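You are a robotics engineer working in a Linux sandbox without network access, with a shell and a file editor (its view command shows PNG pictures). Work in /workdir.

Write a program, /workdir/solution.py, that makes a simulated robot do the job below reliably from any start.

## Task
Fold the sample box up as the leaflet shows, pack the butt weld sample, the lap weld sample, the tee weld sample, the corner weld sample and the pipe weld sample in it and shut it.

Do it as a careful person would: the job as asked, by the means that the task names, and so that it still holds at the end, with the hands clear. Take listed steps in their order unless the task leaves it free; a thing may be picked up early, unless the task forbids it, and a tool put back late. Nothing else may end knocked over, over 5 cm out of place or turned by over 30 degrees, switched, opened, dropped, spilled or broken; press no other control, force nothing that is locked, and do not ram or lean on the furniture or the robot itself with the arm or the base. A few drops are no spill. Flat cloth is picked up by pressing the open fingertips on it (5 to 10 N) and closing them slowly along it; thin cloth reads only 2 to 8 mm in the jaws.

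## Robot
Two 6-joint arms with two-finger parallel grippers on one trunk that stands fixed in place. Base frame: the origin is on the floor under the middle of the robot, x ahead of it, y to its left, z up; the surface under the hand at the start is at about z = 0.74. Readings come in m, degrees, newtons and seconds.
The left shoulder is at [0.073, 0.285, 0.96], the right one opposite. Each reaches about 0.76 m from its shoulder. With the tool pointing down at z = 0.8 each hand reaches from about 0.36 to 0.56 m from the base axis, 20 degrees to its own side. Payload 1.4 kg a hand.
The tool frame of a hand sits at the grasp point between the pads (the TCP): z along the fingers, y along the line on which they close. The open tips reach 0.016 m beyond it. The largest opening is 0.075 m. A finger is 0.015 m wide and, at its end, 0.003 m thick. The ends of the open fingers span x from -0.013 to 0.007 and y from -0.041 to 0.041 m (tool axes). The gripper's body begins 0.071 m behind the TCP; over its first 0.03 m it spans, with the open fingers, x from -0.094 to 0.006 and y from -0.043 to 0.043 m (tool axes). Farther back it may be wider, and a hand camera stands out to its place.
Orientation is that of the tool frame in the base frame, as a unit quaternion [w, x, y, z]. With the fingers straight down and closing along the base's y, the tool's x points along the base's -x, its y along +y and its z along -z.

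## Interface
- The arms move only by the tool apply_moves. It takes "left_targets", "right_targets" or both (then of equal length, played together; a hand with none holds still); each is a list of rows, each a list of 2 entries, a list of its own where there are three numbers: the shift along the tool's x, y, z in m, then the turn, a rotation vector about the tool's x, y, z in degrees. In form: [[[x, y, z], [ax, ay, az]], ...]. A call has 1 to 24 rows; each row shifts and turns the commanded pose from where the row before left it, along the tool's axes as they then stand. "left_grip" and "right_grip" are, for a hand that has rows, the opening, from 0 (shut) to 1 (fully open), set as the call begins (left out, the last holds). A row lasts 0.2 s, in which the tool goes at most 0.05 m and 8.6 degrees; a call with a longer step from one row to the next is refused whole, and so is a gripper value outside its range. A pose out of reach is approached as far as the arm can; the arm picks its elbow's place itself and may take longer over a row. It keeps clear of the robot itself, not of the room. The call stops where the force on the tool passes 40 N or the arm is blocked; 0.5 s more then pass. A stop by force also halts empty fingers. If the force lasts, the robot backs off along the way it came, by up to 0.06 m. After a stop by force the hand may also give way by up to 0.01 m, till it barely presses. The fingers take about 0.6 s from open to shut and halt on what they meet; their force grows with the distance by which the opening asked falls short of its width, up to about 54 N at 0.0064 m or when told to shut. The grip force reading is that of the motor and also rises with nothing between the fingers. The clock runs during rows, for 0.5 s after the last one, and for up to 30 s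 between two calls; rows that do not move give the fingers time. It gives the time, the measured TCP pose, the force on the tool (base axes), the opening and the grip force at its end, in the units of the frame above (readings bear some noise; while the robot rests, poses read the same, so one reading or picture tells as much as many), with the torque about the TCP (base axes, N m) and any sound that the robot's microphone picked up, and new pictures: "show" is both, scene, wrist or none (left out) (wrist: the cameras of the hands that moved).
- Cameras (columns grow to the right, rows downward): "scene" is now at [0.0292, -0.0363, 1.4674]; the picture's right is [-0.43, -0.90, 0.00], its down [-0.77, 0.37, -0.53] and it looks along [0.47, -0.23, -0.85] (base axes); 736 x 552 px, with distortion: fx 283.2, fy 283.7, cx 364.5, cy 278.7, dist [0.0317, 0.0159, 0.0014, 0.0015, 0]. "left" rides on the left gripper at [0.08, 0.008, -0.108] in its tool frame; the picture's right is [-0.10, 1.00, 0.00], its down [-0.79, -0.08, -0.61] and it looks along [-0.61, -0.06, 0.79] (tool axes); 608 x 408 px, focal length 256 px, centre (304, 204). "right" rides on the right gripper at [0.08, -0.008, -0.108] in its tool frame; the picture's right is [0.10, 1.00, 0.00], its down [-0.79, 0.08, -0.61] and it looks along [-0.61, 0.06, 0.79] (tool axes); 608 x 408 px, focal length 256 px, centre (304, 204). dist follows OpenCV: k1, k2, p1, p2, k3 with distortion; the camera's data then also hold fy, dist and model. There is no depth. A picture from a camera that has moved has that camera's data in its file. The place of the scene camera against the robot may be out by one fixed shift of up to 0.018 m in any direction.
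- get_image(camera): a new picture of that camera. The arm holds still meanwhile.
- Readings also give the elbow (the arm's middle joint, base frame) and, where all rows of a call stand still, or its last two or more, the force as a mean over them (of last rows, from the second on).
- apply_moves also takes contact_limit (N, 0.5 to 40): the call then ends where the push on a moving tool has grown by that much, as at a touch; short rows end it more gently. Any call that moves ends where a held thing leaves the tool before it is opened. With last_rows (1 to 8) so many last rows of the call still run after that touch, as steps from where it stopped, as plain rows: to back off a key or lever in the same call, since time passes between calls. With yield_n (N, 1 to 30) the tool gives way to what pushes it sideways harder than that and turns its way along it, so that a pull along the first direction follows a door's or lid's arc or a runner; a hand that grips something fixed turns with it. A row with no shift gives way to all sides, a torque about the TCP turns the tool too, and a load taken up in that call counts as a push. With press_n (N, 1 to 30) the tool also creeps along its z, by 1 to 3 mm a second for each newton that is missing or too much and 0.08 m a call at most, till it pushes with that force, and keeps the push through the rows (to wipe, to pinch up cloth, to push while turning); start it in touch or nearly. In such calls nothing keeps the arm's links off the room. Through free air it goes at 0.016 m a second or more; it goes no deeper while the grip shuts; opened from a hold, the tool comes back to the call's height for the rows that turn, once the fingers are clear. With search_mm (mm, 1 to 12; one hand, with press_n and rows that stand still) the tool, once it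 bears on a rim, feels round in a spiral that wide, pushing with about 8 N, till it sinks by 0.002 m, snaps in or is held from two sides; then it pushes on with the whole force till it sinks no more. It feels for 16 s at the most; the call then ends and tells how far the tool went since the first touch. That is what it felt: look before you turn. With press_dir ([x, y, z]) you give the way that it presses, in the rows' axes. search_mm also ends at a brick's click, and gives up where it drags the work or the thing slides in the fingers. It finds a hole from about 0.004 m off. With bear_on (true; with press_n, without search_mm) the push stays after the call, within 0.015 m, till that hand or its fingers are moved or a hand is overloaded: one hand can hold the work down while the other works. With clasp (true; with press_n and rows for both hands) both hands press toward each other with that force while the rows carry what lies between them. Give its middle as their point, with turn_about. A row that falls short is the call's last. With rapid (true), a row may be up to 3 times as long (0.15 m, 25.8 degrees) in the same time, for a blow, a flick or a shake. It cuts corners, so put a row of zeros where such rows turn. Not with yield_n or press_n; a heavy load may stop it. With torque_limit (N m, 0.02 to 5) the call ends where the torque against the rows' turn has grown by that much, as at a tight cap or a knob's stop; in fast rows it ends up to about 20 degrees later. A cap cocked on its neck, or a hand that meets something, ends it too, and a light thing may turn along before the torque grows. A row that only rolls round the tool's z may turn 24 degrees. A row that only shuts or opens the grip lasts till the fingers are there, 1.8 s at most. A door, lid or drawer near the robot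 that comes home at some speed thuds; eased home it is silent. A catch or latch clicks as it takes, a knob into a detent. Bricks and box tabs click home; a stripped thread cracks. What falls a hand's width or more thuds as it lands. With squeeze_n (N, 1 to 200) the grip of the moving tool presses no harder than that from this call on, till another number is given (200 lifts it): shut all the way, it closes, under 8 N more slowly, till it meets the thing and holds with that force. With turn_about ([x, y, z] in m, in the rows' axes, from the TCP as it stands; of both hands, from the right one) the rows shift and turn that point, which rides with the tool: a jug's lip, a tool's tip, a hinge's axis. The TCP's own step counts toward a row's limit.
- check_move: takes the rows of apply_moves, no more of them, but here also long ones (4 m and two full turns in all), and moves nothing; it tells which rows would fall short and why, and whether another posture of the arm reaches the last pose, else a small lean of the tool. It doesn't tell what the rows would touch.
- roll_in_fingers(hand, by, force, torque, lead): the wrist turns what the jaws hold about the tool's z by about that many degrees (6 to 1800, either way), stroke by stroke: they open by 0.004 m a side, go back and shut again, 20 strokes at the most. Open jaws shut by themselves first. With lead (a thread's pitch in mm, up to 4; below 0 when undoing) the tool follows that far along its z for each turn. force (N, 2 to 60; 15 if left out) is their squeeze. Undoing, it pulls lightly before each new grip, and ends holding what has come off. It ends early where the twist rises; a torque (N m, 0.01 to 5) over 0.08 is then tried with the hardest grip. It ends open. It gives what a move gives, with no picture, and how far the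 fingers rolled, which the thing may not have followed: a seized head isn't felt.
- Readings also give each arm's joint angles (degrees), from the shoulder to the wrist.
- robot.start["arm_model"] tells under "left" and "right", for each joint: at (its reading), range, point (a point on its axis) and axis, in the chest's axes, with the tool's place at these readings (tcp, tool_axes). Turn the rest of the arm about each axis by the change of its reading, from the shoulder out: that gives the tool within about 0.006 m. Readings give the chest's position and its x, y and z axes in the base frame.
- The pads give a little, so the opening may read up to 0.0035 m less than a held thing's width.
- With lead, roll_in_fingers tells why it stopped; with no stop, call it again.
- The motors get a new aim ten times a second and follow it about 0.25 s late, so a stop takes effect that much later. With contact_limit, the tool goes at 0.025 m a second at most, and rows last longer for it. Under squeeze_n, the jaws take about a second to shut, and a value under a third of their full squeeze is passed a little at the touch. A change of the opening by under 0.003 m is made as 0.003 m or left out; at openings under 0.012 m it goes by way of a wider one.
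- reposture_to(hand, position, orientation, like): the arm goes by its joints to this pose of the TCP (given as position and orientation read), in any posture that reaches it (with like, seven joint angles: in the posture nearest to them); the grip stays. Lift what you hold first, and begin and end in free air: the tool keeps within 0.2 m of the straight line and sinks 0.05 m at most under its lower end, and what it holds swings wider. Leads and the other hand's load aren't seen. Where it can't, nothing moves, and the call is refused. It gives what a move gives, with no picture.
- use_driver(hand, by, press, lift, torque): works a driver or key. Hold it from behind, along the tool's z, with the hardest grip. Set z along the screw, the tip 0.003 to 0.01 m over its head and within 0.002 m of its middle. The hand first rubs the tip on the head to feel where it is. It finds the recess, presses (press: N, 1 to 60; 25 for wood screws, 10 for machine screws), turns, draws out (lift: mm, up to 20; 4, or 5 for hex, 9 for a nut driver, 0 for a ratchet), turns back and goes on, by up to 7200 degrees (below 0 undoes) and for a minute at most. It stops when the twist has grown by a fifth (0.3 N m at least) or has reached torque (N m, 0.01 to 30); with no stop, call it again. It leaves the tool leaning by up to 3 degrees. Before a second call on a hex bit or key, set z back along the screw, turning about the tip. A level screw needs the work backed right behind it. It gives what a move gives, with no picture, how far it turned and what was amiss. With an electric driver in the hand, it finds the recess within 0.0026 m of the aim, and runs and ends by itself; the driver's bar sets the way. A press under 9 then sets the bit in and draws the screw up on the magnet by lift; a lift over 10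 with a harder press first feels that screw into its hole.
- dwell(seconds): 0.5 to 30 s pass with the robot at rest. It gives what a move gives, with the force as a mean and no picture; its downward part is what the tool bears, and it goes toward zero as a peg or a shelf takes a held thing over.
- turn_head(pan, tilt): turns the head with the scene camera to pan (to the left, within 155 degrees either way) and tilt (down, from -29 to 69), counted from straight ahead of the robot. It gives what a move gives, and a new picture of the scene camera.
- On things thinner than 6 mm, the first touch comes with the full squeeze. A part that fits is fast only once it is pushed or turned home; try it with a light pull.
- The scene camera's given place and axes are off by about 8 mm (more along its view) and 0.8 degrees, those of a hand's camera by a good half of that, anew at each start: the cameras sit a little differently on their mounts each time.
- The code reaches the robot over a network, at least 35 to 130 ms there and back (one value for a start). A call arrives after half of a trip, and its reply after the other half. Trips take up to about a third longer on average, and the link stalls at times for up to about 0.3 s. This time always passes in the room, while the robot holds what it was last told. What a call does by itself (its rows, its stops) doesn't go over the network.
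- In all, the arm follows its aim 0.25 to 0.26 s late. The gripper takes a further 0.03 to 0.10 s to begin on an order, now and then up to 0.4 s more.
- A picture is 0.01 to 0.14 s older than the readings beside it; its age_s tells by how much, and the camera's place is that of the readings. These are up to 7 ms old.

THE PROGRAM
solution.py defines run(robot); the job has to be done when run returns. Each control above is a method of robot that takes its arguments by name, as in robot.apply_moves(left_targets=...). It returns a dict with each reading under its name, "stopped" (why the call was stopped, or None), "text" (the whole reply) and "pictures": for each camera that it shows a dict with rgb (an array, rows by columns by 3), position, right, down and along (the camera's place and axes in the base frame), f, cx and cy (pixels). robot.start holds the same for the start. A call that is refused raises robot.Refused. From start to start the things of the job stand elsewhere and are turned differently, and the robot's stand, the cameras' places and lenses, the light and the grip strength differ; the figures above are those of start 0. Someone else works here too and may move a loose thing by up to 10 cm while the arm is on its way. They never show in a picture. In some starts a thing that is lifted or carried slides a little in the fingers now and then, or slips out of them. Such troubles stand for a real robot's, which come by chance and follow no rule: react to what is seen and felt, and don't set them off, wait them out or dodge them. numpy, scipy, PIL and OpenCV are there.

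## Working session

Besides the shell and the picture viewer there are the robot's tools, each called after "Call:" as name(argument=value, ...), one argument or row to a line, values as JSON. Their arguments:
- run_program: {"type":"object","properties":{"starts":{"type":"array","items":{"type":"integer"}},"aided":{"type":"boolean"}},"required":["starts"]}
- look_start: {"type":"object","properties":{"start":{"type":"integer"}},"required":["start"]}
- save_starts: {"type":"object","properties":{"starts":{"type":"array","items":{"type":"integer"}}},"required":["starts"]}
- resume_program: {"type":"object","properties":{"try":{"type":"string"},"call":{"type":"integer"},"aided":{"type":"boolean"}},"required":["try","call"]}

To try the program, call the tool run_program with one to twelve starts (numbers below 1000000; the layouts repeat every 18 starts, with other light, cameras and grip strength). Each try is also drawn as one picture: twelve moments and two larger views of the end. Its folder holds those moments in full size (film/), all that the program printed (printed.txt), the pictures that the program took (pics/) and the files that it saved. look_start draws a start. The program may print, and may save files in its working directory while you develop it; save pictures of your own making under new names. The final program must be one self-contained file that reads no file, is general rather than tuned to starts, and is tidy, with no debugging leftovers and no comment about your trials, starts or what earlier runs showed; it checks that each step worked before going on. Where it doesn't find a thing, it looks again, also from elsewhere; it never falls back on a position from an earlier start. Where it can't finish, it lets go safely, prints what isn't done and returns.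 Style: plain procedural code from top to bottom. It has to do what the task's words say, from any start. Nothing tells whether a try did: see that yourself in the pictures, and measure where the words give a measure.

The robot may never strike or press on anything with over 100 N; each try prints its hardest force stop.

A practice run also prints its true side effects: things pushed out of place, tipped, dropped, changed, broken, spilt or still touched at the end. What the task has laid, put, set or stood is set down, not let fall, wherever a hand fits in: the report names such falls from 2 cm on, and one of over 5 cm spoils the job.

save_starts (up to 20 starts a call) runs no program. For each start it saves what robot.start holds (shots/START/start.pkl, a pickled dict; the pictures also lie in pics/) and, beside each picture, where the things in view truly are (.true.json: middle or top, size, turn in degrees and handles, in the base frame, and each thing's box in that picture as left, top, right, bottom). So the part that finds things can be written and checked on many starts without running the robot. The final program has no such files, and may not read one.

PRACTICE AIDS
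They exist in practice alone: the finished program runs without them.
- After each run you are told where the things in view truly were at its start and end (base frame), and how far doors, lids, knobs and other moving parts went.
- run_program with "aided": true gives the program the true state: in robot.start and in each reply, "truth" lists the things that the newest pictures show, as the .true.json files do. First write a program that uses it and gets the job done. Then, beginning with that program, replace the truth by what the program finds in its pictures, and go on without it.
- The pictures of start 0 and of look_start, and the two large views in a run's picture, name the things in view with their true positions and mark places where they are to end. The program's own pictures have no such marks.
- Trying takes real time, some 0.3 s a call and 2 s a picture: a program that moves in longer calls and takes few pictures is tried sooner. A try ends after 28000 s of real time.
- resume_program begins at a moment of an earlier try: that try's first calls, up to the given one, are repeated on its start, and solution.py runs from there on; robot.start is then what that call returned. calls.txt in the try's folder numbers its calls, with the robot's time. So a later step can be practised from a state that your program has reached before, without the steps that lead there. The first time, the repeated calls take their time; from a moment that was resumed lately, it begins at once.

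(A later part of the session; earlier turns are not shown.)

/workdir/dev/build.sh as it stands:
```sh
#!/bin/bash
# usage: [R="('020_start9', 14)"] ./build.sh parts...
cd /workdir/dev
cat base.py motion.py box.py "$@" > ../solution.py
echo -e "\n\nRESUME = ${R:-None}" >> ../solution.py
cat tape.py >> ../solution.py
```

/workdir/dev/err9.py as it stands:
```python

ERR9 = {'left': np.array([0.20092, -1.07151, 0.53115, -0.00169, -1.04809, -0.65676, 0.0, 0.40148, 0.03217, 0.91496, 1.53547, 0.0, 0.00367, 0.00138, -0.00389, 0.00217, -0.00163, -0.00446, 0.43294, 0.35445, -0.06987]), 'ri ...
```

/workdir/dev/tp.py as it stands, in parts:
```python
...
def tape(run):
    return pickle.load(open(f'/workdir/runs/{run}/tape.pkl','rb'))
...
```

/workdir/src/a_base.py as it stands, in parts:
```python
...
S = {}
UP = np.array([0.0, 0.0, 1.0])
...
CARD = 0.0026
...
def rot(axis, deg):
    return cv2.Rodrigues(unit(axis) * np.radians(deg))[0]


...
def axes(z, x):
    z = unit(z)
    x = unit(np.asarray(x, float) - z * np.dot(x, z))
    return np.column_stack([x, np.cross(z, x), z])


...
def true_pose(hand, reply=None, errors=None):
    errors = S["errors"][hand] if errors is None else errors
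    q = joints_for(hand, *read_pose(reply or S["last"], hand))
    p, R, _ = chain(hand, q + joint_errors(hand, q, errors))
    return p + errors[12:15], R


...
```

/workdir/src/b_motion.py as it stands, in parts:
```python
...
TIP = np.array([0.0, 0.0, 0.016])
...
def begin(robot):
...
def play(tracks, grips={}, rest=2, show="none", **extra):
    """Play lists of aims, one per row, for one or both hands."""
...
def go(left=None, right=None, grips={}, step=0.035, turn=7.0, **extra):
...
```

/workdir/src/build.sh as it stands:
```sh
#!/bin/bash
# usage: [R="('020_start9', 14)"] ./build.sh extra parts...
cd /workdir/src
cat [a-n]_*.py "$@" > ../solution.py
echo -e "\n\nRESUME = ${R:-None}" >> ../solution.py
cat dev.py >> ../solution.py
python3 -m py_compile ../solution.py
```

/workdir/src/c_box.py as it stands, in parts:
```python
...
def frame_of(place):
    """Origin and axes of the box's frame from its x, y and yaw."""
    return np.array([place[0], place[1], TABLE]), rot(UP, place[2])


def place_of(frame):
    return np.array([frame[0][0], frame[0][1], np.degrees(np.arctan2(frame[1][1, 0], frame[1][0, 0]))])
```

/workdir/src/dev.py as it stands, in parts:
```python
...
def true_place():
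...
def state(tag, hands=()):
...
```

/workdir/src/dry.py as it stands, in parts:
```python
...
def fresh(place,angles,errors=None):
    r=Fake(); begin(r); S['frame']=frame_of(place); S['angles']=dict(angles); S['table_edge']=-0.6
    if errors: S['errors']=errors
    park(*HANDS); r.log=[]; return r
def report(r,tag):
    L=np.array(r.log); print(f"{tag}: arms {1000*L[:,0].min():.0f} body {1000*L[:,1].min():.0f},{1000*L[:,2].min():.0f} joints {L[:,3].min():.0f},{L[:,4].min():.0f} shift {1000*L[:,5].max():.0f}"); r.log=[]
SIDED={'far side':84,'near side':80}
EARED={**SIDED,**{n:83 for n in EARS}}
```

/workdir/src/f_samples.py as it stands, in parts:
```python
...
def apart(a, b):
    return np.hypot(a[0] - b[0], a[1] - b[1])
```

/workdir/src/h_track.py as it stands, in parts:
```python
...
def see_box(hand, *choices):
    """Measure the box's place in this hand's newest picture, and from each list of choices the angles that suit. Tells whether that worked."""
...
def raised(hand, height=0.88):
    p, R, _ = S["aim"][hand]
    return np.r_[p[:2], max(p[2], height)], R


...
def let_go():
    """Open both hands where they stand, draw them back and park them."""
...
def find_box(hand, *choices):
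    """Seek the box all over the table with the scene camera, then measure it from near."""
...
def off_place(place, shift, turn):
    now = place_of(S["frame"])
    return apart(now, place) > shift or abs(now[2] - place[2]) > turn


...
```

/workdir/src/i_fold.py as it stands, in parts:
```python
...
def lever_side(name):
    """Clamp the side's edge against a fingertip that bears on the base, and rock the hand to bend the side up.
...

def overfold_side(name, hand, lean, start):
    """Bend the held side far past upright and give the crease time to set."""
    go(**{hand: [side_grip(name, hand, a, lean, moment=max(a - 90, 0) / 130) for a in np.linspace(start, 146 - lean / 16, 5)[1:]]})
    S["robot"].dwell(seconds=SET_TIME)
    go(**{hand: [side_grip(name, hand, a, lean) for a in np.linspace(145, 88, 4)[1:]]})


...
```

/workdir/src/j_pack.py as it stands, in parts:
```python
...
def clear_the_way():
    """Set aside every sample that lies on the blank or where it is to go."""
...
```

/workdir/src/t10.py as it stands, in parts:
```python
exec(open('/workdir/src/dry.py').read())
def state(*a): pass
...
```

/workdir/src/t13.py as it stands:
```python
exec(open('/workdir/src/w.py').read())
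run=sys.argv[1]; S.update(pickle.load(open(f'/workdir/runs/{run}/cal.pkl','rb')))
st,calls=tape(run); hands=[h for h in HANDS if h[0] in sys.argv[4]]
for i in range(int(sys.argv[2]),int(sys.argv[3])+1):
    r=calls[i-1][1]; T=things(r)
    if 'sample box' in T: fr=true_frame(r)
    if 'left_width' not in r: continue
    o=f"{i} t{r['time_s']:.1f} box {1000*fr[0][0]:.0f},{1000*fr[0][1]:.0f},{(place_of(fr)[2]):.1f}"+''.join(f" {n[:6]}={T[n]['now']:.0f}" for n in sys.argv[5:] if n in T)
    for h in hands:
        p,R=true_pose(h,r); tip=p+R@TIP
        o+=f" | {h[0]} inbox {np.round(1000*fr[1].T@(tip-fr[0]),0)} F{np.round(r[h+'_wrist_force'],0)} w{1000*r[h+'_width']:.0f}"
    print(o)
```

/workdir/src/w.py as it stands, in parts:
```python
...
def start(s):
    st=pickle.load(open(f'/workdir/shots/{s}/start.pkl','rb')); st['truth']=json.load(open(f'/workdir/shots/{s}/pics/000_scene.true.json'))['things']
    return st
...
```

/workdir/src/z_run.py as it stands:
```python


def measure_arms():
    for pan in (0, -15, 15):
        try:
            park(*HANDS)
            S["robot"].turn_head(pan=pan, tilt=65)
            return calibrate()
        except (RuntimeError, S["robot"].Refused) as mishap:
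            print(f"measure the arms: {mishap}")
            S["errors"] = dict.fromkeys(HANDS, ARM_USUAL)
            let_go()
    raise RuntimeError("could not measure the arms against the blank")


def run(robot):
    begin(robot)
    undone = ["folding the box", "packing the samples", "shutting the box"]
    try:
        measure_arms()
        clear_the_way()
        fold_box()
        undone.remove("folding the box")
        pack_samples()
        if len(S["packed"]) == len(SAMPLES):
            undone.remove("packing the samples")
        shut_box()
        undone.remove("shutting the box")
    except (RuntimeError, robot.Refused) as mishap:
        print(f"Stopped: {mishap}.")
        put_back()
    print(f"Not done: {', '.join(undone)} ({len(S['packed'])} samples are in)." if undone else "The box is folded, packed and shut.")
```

```bash
cd /workdir/dev; python3 tp.py 058_start4 88l 95l 87l 149l; cd ../src; python3 - <<'E'
exec(open('/workdir/src/w.py').read())
for s in range(18):
    T=start(s)['truth']
    print(s,'; '.join(f"{t['name'][:9]} {np.int32(1000*np.array(t.get('centre',t.get('top'))))} {np.int32(1000*np.array(t.get('size',[0])))} {t.get('yaw','')}" for t in T if any(k in t['name'] for k in ('case','locking','cloth','rag','glove'))))
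print([t['name'] for t in T])
E
```

```text
0 
1 locking p [488 225 769] [15 15 50] 0.0
2 
3 
4 
5 
6 
7 
8 
9 
10 
11 
12 
13 
14 
15 
16 
17 
['sample box', 'butt weld sample', 'sample box inside', 'lap weld sample', 'tee weld sample', 'corner weld sample', 'pipe weld sample', 'sample box lid', 'sample box back wall', 'sample box right lid wing', 'sample box right back ear', 'sample box lid flap', 'sample box left lid wing', 'sample box left back ear', 'sample box right side', 'sample box left side']
```

View /workdir/v/a.png

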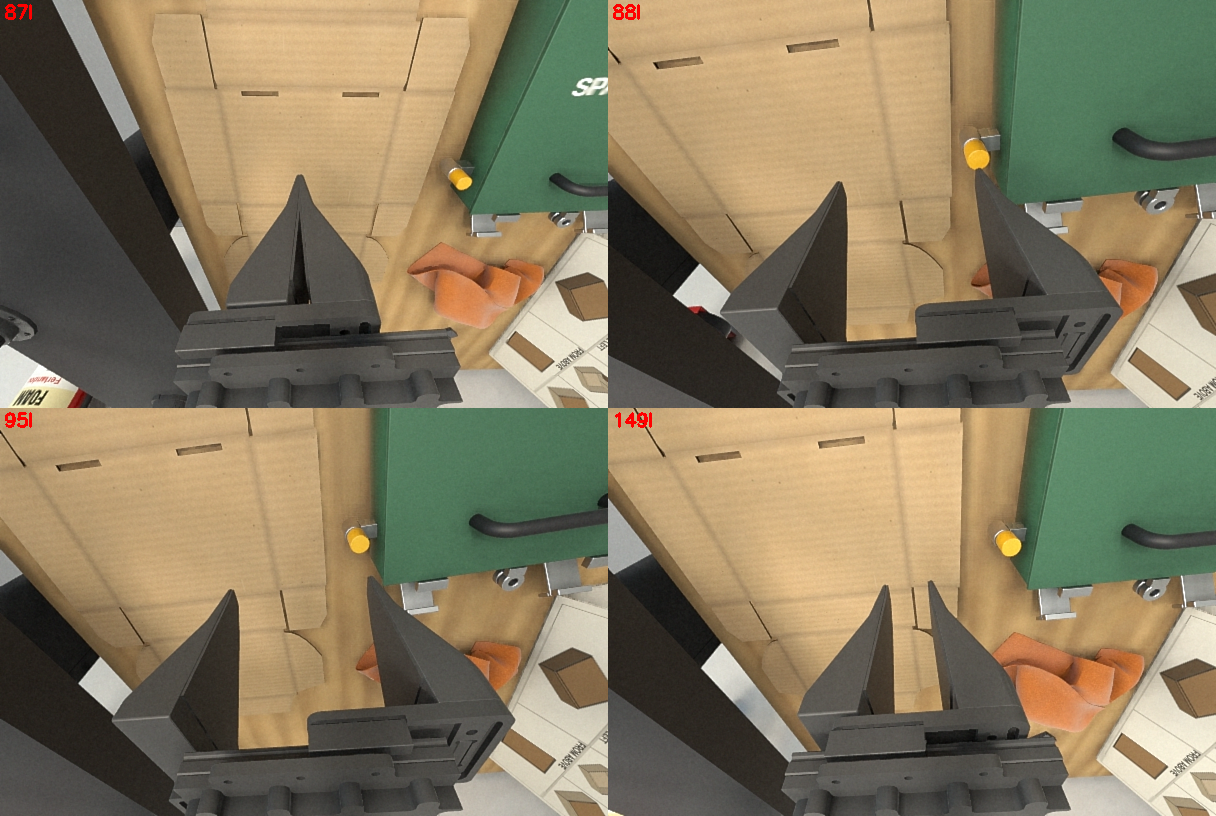

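```bash
cd /workdir/src; cat > t14.py <<'E'
exec(open('/workdir/src/dry.py').read())
def look(*a): pass
def overlook(*a): pass
for x in (0.27,0.285,0.30,0.315):
    r=fresh((x,0.14,0),{'far side':20})
    lever_side('far side'); report(r,f'far lever {x}')
    overfold_side('far side','left',0,120); report(r,f'   overfold')
for x in (0.345,0.355,0.367):
  for y in (0.145,0.12):
    r=fresh((x,y,0),{'far side':85,'near side':20})
    lever_side('near side'); report(r,f'near lever {x} {y}')
E
python3 t14.py; grep -h "locking pin\|case" ../runs/058_start*/calls.txt | head -3; python3 - <<'E'
exec(open('/workdir/src/w.py').read())
for run in sorted(glob.glob('/workdir/runs/05[58]*')):
    st,calls=tape(os.path.basename(run)); D={}
    for n,r in calls:
        if isinstance(r,dict):
            for t in r.get('truth',[]):
                if 'sample' not in t['name']: D.setdefault(t['name'],t)
    print(run[-11:],'; '.join(f"{n[:14]} {np.int32(1000*np.array(t.get('centre',t.get('top'))))}" for n,t in D.items() if 'lock' in n or 'cloth' in n or 'rag' in n or 'case' in n))
print(list(D))
E
```

```text
far lever 0.27: arms 291 body 36,138 joints 19,19 shift 0
   overfold: arms 291 body -1,138 joints 24,19 shift 0
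far lever 0.285: arms 293 body 48,138 joints 19,19 shift 0
   overfold: arms 293 body 12,138 joints 25,19 shift 0
far lever 0.3: arms 294 body 60,138 joints 19,19 shift 0
   overfold: arms 294 body 19,138 joints 27,19 shift 0
far lever 0.315: arms 296 body 73,138 joints 19,19 shift 0
   overfold: arms 296 body 29,138 joints 29,19 shift 0
near lever 0.345 0.145: arms 280 body 15,138 joints 19,19 shift 10
near lever 0.345 0.12: arms 253 body 15,138 joints 19,19 shift 9
near lever 0.355 0.145: arms 281 body 15,138 joints 19,19 shift 1
near lever 0.355 0.12: arms 254 body 15,138 joints 19,19 shift 0
near lever 0.367 0.145: arms 282 body 24,138 joints 19,19 shift 0
near lever 0.367 0.12: arms 255 body 27,138 joints 19,19 shift 0
055_start16 locking pin [488 225 769]; near case catc [550 147 770]; spatter cloth [610 -22 759]; case lid [620 288 794]; steel case [606 283 765]; far case catch [690 147 770]
/055_start9 locking pin [488 225 769]; near case catc [550 147 770]; spatter cloth [610 -22 759]; case lid [620 288 794]; steel case [606 283 765]; far case catch [690 147 770]
/058_start0 locking pin [538 -25 769]; near case catc [ 600 -103  770]; spatter cloth [ 660 -272  759]; far case catch [ 740 -103  770]
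/058_start1 locking pin [488 225 769]; near case catc [550 147 770]; spatter cloth [610 -22 759]; case lid [620 288 794]
058_start10 locking pin [538  75 769]; near case catc [600  -3 770]; spatter cloth [ 660 -172  759]; steel case [656 133 765]; case lid [670 138 794]
058_start12 locking pin [488 225 769]; near case catc [550 147 770]; spatter cloth [610 -22 759]
058_start13 locking pin [488 175 769]; near case catc [550  97 770]; spatter cloth [610 -73 758]; case lid [620 238 794]; steel case [606 233 765]
058_start14 locking pin [488 225 769]; near case catc [550 147 770]; spatter cloth [610 -22 758]
058_start17 locking pin [488 225 769]; near case catc [550 147 770]; spatter cloth [610 -22 759]
/058_start2 locking pin [538  75 769]; near case catc [600  -3 770]; spatter cloth [ 660 -172  759]; case lid [670 138 794]
/058_start4 locking pin [488 125 769]; near case catc [550  48 770]; spatter cloth [ 610 -122  759]; case lid [620 189 794]; steel case [606 184 765]
/058_start6 locking pin [488 225 769]; near case catc [550 147 770]; spatter cloth [610 -22 759]
/058_start7 locking pin [488 225 769]; near case catc [550 147 770]; spatter cloth [610 -22 759]; case lid [620 288 794]
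/058_start8 locking pin [488 125 769]; near case catc [550  47 770]; spatter cloth [ 610 -122  758]; case lid [620 188 794]; steel case [606 184 765]
['stop pin', 'clamp nut', 'locking pin', 'near case catch', 'spatter cloth', 'box leaflet', 'case lid', 'steel case', 'heel pin']
```

```bash
cd /workdir/dev; python3 tp.py 058_start14 3s 69l 95l 133l 155l 245l 2>&1; python3 tp.py 058_start14 | cut -c1-900; cd ../src;  python3 t13.py 058_start14 126 162 l "far side" "near side" | cut -c1-110
```

```text
2s 3s 4l 5l 6l 7l 8l 9l 10l 11l 12l 13l 14l 15l 17r 18r 19r 20r 21r 22r 23r 24r 25r 26r 27r 28r 30s 31s 32r 33r 34r 35r 36r 46r 69l 82l 95l 96l 103l 104l 111l 112l 119l 120l 133l 134l 146s 147l 148l 155l 156l 163l 164l 171l 172l 181l 183r 192r 196l 205l 214l 223l 232l 245l 270l 295l 320l 345l 370l 395l
126 t310.8 box 304,135,7.0 far si=133 | l inbox [78.  4. 12.] F[-0.  0.  3.] w2
127 t313.4 box 307,133,6.0 far si=126 | l inbox [81.  6. 14.] F[-0.  0. -0.] w2
128 t315.8 box 308,133,6.0 far si=144 | l inbox [77.  3. 12.] F[-0. -1.  3.] w3
129 t320.5 box 308,133,6.0 far si=146 | l inbox [76.  3. 11.] F[-1. -2.  3.] w2
130 t323.4 box 314,134,6.0 far si=90 | l inbox [87.  3. 15.] F[-1.  0.  3.] w2
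131 t325.5 box 363,142,1.0 far si=86 | l inbox [91.  3. 15.] F[-3.  0.  3.] w2
132 t326.9 box 363,142,1.0 far si=85 | l inbox [91.  2. 11.] F[-2.  1.  0.] w33
133 t328.6 box 363,142,1.0 far si=85 | l inbox [100.  -1.  96.] F[-0. -0. -0.] w33
134 t332.0 box 363,142,1.0 far si=85 near s=1 | l inbox [-121.    3.   82.] F[ 1. -0. -0.] w75
135 t334.6 box 363,142,1.0 far si=85 near s=1 | l inbox [-121.    5.    6.] F[ 0. -0.  1.] w75
136 t336.5 box 363,142,1.0 far si=85 near s=1 | l inbox [-120.    5.    3.] F[-4. -2. 14.] w75
137 t337.7 box 363,142,1.0 far si=85 near s=1 | l inbox [-121.    5.    2.] F[-3. -2. 20.] w75
138 t339.2 box 363,142,1.0 far si=85 near s=1 | l inbox [-121.    5.    2.] F[-3. -2. 20.] w75
139 t340.9 box 363,143,1.0 far si=85 near s=1 | l inbox [-133.   12.   55.] F[-0.  0.  0.] w75
140 t344.6 box 363,143,1.0 far si=85 near s=1 | l inbox [-94. 229. 173.] F[-1. -1. -0.] w75
141 t345.5 box 363,143,1.0 far si=85 near s=1 | l inbox [-93. 225. 186.] F[ 0. -1. -0.] w75
142 t347.0 box 363,143,1.0 far si=85 near s=1 | l inbox [-92. 225. 187.] F[ 0. -0. -1.] w75
143 t348.1 box 363,143,1.0 far si=85 near s=1 | l inbox [-92. 225. 187.] F[ 0. -0. -1.] w75
144 t348.9 box 363,143,1.0 far si=85 near s=1 | l inbox [-92. 225. 187.] F[ 0.  0. -1.] w75
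145 t350.0 box 363,143,1.0 far si=85 near s=1 | l inbox [-92. 225. 188.] F[-0.  1. -0.] w75
147 t354.9 box 363,143,1.0 far si=85 near s=1 | l inbox [-105.    1.  117.] F[-0.  1. -1.] w75
148 t357.4 box 363,143,1.0 far si=85 near s=1 | l inbox [-120.    4.   81.] F[ 2. -0.  1.] w75
149 t360.1 box 363,143,1.0 far si=85 near s=1 | l inbox [-119.    6.    6.] F[ 0. -0.  2.] w75
150 t361.9 box 363,143,1.0 far si=85 near s=1 | l inbox [-120.    6.    2.] F[-3. -1. 14.] w75
151 t363.6 box 363,143,1.0 far si=85 near s=1 | l inbox [-121.    5.    2.] F[-3. -2. 21.] w75
152 t366.2 box 364,142,1.0 far si=85 near s=4 | l inbox [-124.    5.    4.] F[-2. -0.  6.] w46
153 t368.7 box 364,142,1.0 far si=85 near s=0 | l inbox [-106.    5.   12.] F[-1. -2. 12.] w19
154 t370.5 box 371,140,-1.0 far si=85 near s=0 | l inbox [-122.    3.   36.] F[-0. -1.  1.] w75
155 t373.2 box 373,139,-1.0 far si=85 near s=0 | l inbox [-128.    2.  120.] F[ 0. -0.  0.] w75
156 t375.6 box 373,139,-1.0 far si=85 near s=0 | l inbox [-119.    4.   83.] F[ 0. -1.  1.] w75
157 t378.1 box 373,139,-1.0 far si=85 near s=0 | l inbox [-120.    7.    7.] F[ 1. -0.  0.] w75
158 t380.0 box 373,140,-1.0 far si=85 near s=0 | l inbox [-119.    6.    3.] F[-4. -1. 11.] w75
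159 t381.6 box 373,140,-1.0 far si=85 near s=0 | l inbox [-121.    6.    2.] F[-2. -2. 18.] w75
160 t383.6 box 374,139,-1.0 far si=85 near s=3 | l inbox [-121.    6.    4.] F[-2.  0.  6.] w51
161 t386.2 box 376,139,-1.0 far si=85 near s=3 | l inbox [-106.    6.   14.] F[-2.  0. 12.] w22
162 t387.9 box 376,139,-1.0 far si=85 near s=5 | l inbox [-124.    4.   37.] F[-0. -1.  4.] w75
```

View /workdir/v/a.png

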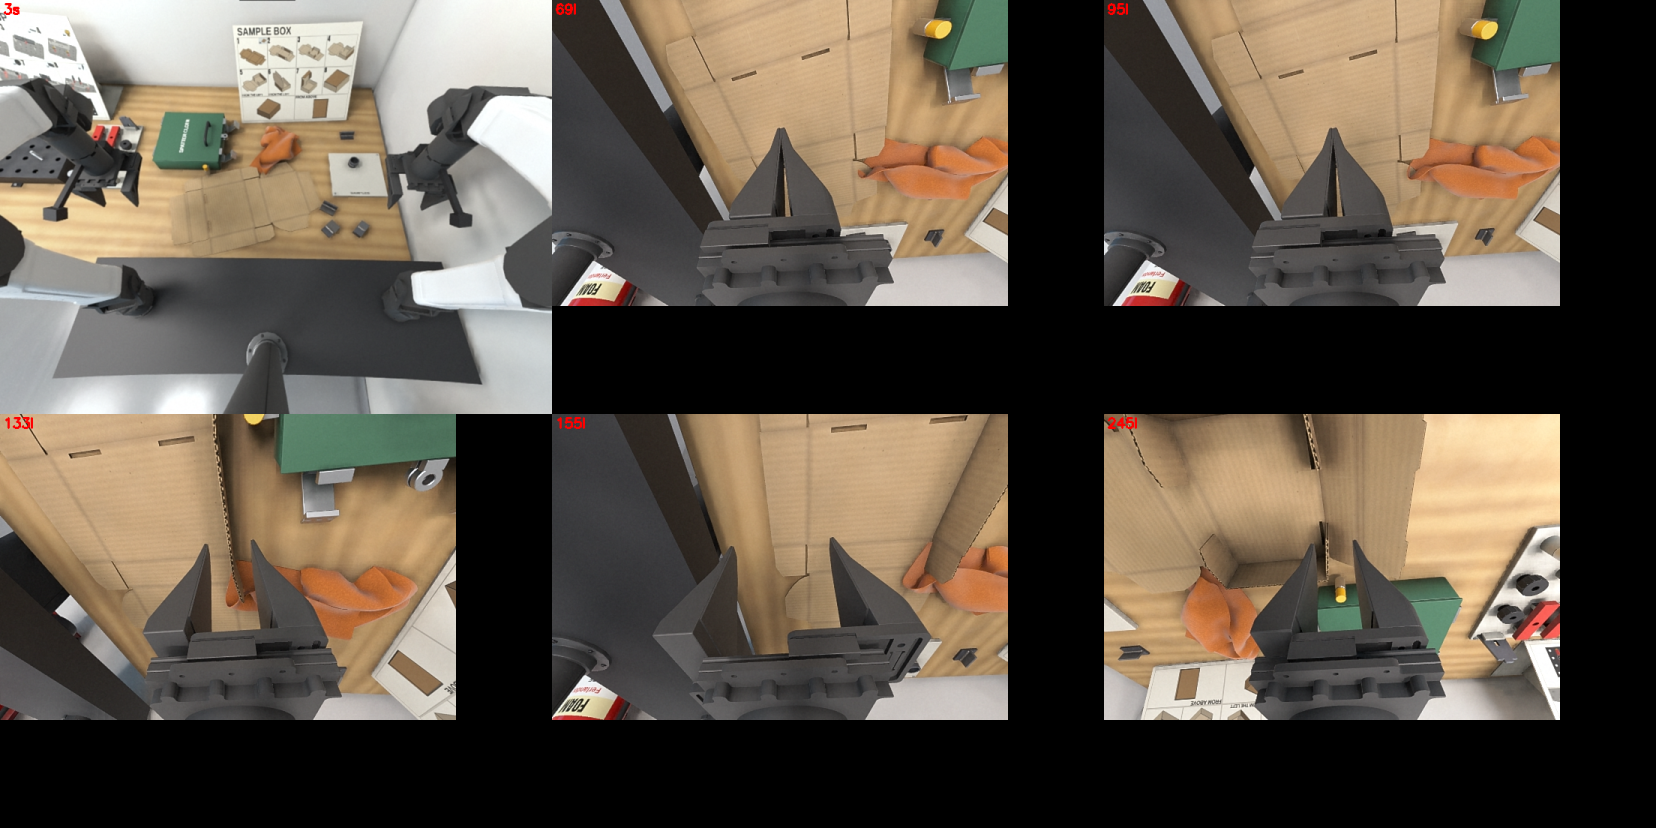

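```bash
cd /workdir/src; cat > x5.py <<'E'


def on_base(frame, height, force=(0, 0, 0), side=(-1, 0, 0)):
    origin, B = frame
    R = B @ axes(-UP, side)
    return origin + B @ [0, -0.01, height] - R @ TIP, R, np.r_[force, np.cross(R @ TIP, force)]


def drag1(place, press, side, opening=1):
    place = np.array(place, float)
    start = place_of(S["frame"])
    go(left=[raised("left"), on_base(S["frame"], 0.12, side=side), on_base(S["frame"], 0.015, side=side)], grips={"left": opening}, rest=0)
    go(left=on_base(S["frame"], CARD - 0.002, side=side), step=0.004, rest=0)
    go(left=on_base(S["frame"], CARD, -press * UP, side))
    state("down", ["left"])
    aim = start
    for k in range(5):
        goal = aim + place - place_of(S["frame"])
        n = int(max(apart(aim, goal) / 0.008, abs(aim[2] - goal[2]) / 2)) + 2
        play({"left": [on_base(frame_of(aim + s * (goal - aim)), CARD, -press * UP, side) for s in np.linspace(0, 1, n)[1:]]}, show="wrist", rest=3)
        aim = goal
        p, R = true_pose("left")
        yaw = place_of((p, R @ axes(-UP, side).T))[2]
        S["frame"] = frame_of([*(p + R @ TIP - rot(UP, yaw) @ [0, -0.01, 0])[:2], yaw])
        state("  felt", ["left"])
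        see_box("left")
        if not off_place(place, 0.003, 1.5):
            break
    go(left=(true_pose("left")[0] + 0.002 * UP, S["aim"]["left"][1]), rest=1)
    go(left=on_base(S["frame"], 0.12, side=side), rest=0)
    overlook("left")
    print("RESULT", press, side, place, np.round(true_place() - place, 4))


def run(robot):
    begin(robot)
    measure_arms()
    clear_the_way()
    for press, side, place in ((6, (-1, 0, 0), (0.305, 0.14, 0)), (10, (-1, 0, 0), (0.325, 0.17, -12)), (4, (-1, 0, 0), (0.305, 0.14, 0)),
                               (7, (0, 1, 0), (0.325, 0.17, -12)), (7, (0, 1, 0), (0.305, 0.14, 0))):
        try:
            drag1(place, press, side)
        except RuntimeError as e:
            print("mishap", e)
            let_go()
            find_box("left")
E
python3 - <<'E'
s=open('/workdir/src/z_run.py').read()
open('/workdir/src/y_measure.py','w').write(s[:s.index('\n\ndef run(')])
E
./build.sh y_measure.py x5.py
```

```text
(no output)
```

Call:
run_program(
  starts=[8,10,3],
  aided=true,
)

```text
start 8: the program ran to its end; ended at 336 s after 147 calls; force stops 0; side effects: none; picture: runs/059_start8/film.png
truly, at the start (base frame, m): sample box middle [0.301, 0.113, 0.741], turned -152.0 degrees; butt weld sample middle [0.45, -0.379, 0.758], turned -58.0 degrees; sample box inside top [0.302, 0.111, 0.743], turned -152.0 degrees; lap weld sample middle [0.655, -0.415, 0.748], turned -59.0 degrees; tee weld sample middle [0.448, -0.254, 0.752], turned 132.0 degrees; corner weld sample middle [0.642, -0.244, 0.752], turned 157.0 degrees; pipe weld sample middle [0.539, -0.442, 0.762], turned -16.0 degrees; sample box back wall middle [0.348, 0.024, 0.742], turned to 0.4 degrees (shut 90.0, open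 0.0); sample box right back ear middle [0.244, -0.031, 0.742], turned to 0.0 degrees (shut 90.0, open 0.0); sample box right side middle [0.197, 0.057, 0.741], turned to 0.0 degrees (shut 90.0, open 0.0); sample box lid middle [0.393, -0.06, 0.743], turned to 0.3 degrees (shut 90.0, open 0.0); sample box right lid wing middle [0.3, -0.114, 0.743], turned to -0.0 degrees (shut 90.0, open 0.0); sample box front wall middle [0.253, 0.202, 0.742], turned to 0.0 degrees (shut 90.0, open 0.0); sample box lid flap middle [0.436, -0.14, 0.744], turned to -0.0 degrees (shut 90.0, open 0.0); sample box left back ear middle [0.452, 0.08, 0.741], turned to -0.0 degrees (shut 90.0, open 0.0); sample box left side middle [0.405, 0.169, 0.741], turned to -0.0 degrees (shut 90.0, open 0.0)
truly, at the end (base frame, m): sample box middle [0.314, 0.152, 0.741], turned -159.0 degrees; butt weld sample middle [0.45, -0.379, 0.758], turned -58.0 degrees; sample box inside top [0.315, 0.15, 0.743], turned -159.0 degrees; lap weld sample middle [0.655, -0.415, 0.748], turned -59.0 degrees; tee weld sample middle [0.448, -0.254, 0.752], turned 132.0 degrees; corner weld sample middle [0.642, -0.244, 0.752], turned 157.0 degrees; pipe weld sample middle [0.539, -0.442, 0.762], turned -16.0 degrees; sample box front wall middle [0.279, 0.246, 0.742], turned to 0.0 degrees (shut 90.0, open 0.0); sample box wall top middle [0.268, 0.274, 0.742], turned to 0.0 degrees (shut 90.0, open 0.0); sample box inner wall middle [0.258, 0.302, 0.742], turned to 0.0 degrees (shut 90.0, open 0.0); sample box right front ear middle [0.168, 0.204, 0.742], turned to 0.0 degrees (shut 90.0, open 0.0); sample box right side middle [0.204, 0.11, 0.742], turned to 0.1 degrees (shut 90.0, open 0.0); sample box left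 front ear middle [0.389, 0.287, 0.742], turned to 0.0 degrees (shut 90.0, open 0.0); sample box left side middle [0.425, 0.194, 0.742], turned to 0.2 degrees (shut 90.0, open 0.0); sample box back wall middle [0.35, 0.058, 0.742], turned to 0.3 degrees (shut 90.0, open 0.0); locking pin middle [0.488, 0.125, 0.769], turned 0.0 degrees
truly, parts that move: sample box back wall turns from 90 (shut) to 0 (open) degrees: 0.4 at the start, 0.2 to 0.4 on the way, 0.3 at the end; sample box right back ear turns from 90 (shut) to 0 (open) degrees: 0 at the start, 0 to 0.1 on the way, 0.1 at the end; sample box right side turns from 90 (shut) to 0 (open) degrees: 0 at the start, 0 to 0.1 on the way, 0.1 at the end; sample box lid turns from 90 (shut) to 0 (open) degrees: 0.3 at the start, 0.3 to 0.3 on the way, 0.3 at the end; sample box right lid wing turns from 90 (shut) to 0 (open) degrees: -0 at the start, -0 to -0 on the way, -0 at the end; sample box front wall turns from 90 (shut) to 0 (open) degrees: 0 at the start, 0 to 0.1 on the way, 0 at the end; sample box lid flap turns from 90 (shut) to 0 (open) degrees: -0 at the start, -0 to -0 on the way, -0 at the end; sample box left back ear turns from 90 (shut) to 0 (open) degrees: -0 at the start, -0 to 0.2 on the way, 0.2 at the end
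[l ok 352/0.85] #147 t=336 box=(306,152,20.5) err=(-8,-0,-0.5)

start 10: the program ran to its end; ended at 262 s after 103 calls; force stops 0; side effects: none; picture: runs/059_start10/film.png
truly, at the start (base frame, m): sample box middle [0.32, -0.027, 0.741], turned 173.0 degrees; butt weld sample middle [0.618, -0.307, 0.748], turned -95.0 degrees; sample box inside top [0.32, -0.029, 0.743], turned 173.0 degrees; lap weld sample middle [0.495, -0.292, 0.748], turned 45.0 degrees; tee weld sample middle [0.462, -0.428, 0.762], turned 9.0 degrees; corner weld sample middle [0.564, -0.423, 0.762], turned 59.0 degrees; pipe weld sample middle [0.44, -0.493, 0.757], turned 63.0 degrees; sample box right side middle [0.203, -0.013, 0.741], turned to -0.0 degrees (shut 90.0, open 0.0); sample box lid flap middle [0.286, -0.313, 0.741], turned to 0.0 degrees (shut 90.0, open 0.0); sample box back wall middle [0.308, -0.128, 0.741], turned to -0.0 degrees (shut 90.0, open 0.0); sample box right back ear middle [0.191, -0.113, 0.741], turned to 0.0 degrees (shut 90.0, open 0.0); sample box front wall middle [0.332, 0.073, 0.741], turned to -0.0 degrees (shut 90.0, open 0.0); sample box right front ear middle [0.215, 0.086, 0.741], turned to -0.0 degrees (shut 90.0, open 0.0); sample box wall top middle [0.336, 0.102, 0.741], turned to -0.0 degrees (shut 90.0, open 0.0); sample box lid middle [0.297, -0.222, 0.741], turned to -0.0 degrees (shut 90.0, open 0.0); sample box left side middle [0.438, -0.042, 0.741], turned to -0.0 degrees (shut 90.0, open 0.0)
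truly, at the end (base frame, m): sample box middle [0.307, 0.142, 0.741], turned 177.0 degrees; butt weld sample middle [0.618, -0.307, 0.748], turned -95.0 degrees; sample box inside top [0.307, 0.14, 0.743], turned 177.0 degrees; lap weld sample middle [0.495, -0.292, 0.748], turned 45.0 degrees; tee weld sample middle [0.462, -0.428, 0.762], turned 9.0 degrees; corner weld sample middle [0.564, -0.423, 0.762], turned 59.0 degrees; pipe weld sample middle [0.44, -0.493, 0.757], turned 63.0 degrees; sample box front wall middle [0.312, 0.243, 0.741], turned to -0.0 degrees (shut 90.0, open 0.0); sample box wall top middle [0.314, 0.273, 0.741], turned to 0.0 degrees (shut 90.0, open 0.0); sample box inner wall middle [0.315, 0.302, 0.742], turned to 0.0 degrees (shut 90.0, open 0.0); sample box left front ear middle [0.43, 0.236, 0.742], turned to 0.0 degrees (shut 90.0, open 0.0); sample box right front ear middle [0.194, 0.248, 0.742], turned to 0.0 degrees (shut 90.0, open 0.0); sample box left side middle [0.425, 0.136, 0.742], turned to 0.2 degrees (shut 90.0, open 0.0); sample box right side middle [0.189, 0.148, 0.742], turned to 0.3 degrees (shut 90.0, open 0.0); sample box back wall middle [0.302, 0.042, 0.742], turned to 0.0 degrees (shut 90.0, open 0.0); sample box left back ear middle [0.419, 0.036, 0.742], turned to 0.2 degrees (shut 90.0, open 0.0)
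truly, parts that move: sample box right side turns from 90 (shut) to 0 (open) degrees: -0 at the start, -0 to 0.3 on the way, 0.3 at the end; sample box lid flap turns from 90 (shut) to 0 (open) degrees: 0 at the start, 0 to 0 on the way, 0 at the end; sample box back wall turns from 90 (shut) to 0 (open) degrees: -0 at the start, -0 to -0 on the way, 0 at the end; sample box right back ear turns from 90 (shut) to 0 (open) degrees: 0 at the start, 0 to 0.1 on the way, 0.1 at the end; sample box front wall turns from 90 (shut) to 0 (open) degrees: -0 at the start, -0 to 0.1 on the way, -0 at the end; sample box right front ear turns from 90 (shut) to 0 (open) degrees: -0 at the start, -0 to -0 on the way, 0 at the end; sample box wall top turns from 90 (shut) to 0 (open) degrees: -0 at the start, -0 to -0 on the way, 0 at the end; sample box lid turns from 90 (shut) to 0 (open) degrees: -0 at the start, -0 to -0 on the way, -0 at the end
RESULT 7 (0, 1, 0) [0.305 0.14  0.   ] [ 0.002  0.002 -3.   ]

start 3: the program ran to its end; ended at 241 s after 99 calls; force stops 0; side effects: none; picture: runs/059_start3/film.png
truly, at the start (base frame, m): sample box middle [0.342, 0.131, 0.742], turned 178.0 degrees; butt weld sample middle [0.518, -0.151, 0.748], turned 117.0 degrees; sample box inside top [0.342, 0.129, 0.743], turned 178.0 degrees; lap weld sample middle [0.397, -0.377, 0.756], turned 46.0 degrees; tee weld sample middle [0.637, -0.296, 0.752], turned 101.0 degrees; corner weld sample middle [0.599, -0.375, 0.759], turned -27.0 degrees; pipe weld sample middle [0.439, -0.118, 0.755], turned -7.0 degrees; sample box lid flap middle [0.332, -0.156, 0.742], turned to 0.0 degrees (shut 90.0, open 0.0); sample box right back ear middle [0.221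, 0.035, 0.742], turned to 0.0 degrees (shut 90.0, open 0.0); sample box back wall middle [0.338, 0.03, 0.742], turned to 0.0 degrees (shut 90.0, open 0.0); sample box lid middle [0.335, -0.066, 0.741], turned to -0.0 degrees (shut 90.0, open 0.0); sample box right side middle [0.224, 0.135, 0.742], turned to -0.0 degrees (shut 90.0, open 0.0); sample box right lid wing middle [0.228, -0.065, 0.741], turned to 0.0 degrees (shut 90.0, open 0.0); sample box left lid wing middle [0.442, -0.072, 0.741], turned to -0.0 degrees (shut 90.0, open 0.0); sample box left back ear middle [0.456, 0.027, 0.742], turned to 0.0 degrees (shut 90.0, open 0.0); sample box right front ear middle [0.227, 0.235, 0.742], turned to -0.0 degrees (shut 90.0, open 0.0)
truly, at the end (base frame, m): sample box middle [0.316, 0.15, 0.741], turned 179.0 degrees; butt weld sample middle [0.518, -0.151, 0.748], turned 117.0 degrees; sample box inside top [0.316, 0.148, 0.743], turned 179.0 degrees; lap weld sample middle [0.397, -0.377, 0.756], turned 46.0 degrees; tee weld sample middle [0.637, -0.296, 0.752], turned 101.0 degrees; corner weld sample middle [0.599, -0.375, 0.759], turned -27.0 degrees; pipe weld sample middle [0.438, -0.248, 0.762], turned -29.0 degrees; sample box front wall middle [0.318, 0.25, 0.742], turned to 0.1 degrees (shut 90.0, open 0.0); sample box wall top middle [0.319, 0.28, 0.742], turned to 0.0 degrees (shut 90.0, open 0.0); sample box inner wall middle [0.32, 0.31, 0.742], turned to -0.0 degrees (shut 90.0, open 0.0); sample box left front ear middle [0.436, 0.247, 0.742], turned to 0.0 degrees (shut 90.0, open 0.0); sample box right front ear middle [0.2, 0.253, 0.742], turned to 0.0 degrees (shut 90.0, open 0.0); sample box left side middle [0.434, 0.147, 0.742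], turned to 0.3 degrees (shut 90.0, open 0.0); sample box right side middle [0.198, 0.153, 0.742], turned to 0.3 degrees (shut 90.0, open 0.0); locking pin middle [0.488, 0.225, 0.769], turned 0.0 degrees; sample box back wall middle [0.313, 0.049, 0.742], turned to 0.0 degrees (shut 90.0, open 0.0)
truly, parts that move: sample box lid flap turns from 90 (shut) to 0 (open) degrees: 0 at the start, 0 to 0.1 on the way, 0.1 at the end; sample box right back ear turns from 90 (shut) to 0 (open) degrees: 0 at the start, 0 to 0.1 on the way, 0.1 at the end; sample box back wall turns from 90 (shut) to 0 (open) degrees: 0 at the start, 0 to 0.1 on the way, 0 at the end; sample box lid turns from 90 (shut) to 0 (open) degrees: -0 at the start, -0 to -0 on the way, 0 at the end; sample box right side turns from 90 (shut) to 0 (open) degrees: -0 at the start, -0 to 0.3 on the way, 0.3 at the end; sample box right lid wing turns from 90 (shut) to 0 (open) degrees: 0 at the start, 0 to 0 on the way, 0 at the end; sample box left lid wing turns from 90 (shut) to 0 (open) degrees: -0 at the start, -0 to 0.1 on the way, -0 at the end; sample box left back ear turns from 90 (shut) to 0 (open) degrees: 0 at the start, 0 to 0.3 on the way, 0.3 at the end
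RESULT 7 (0, 1, 0) [0.305 0.14  0.   ] [ 0.011  0.01  -1.   ]
```

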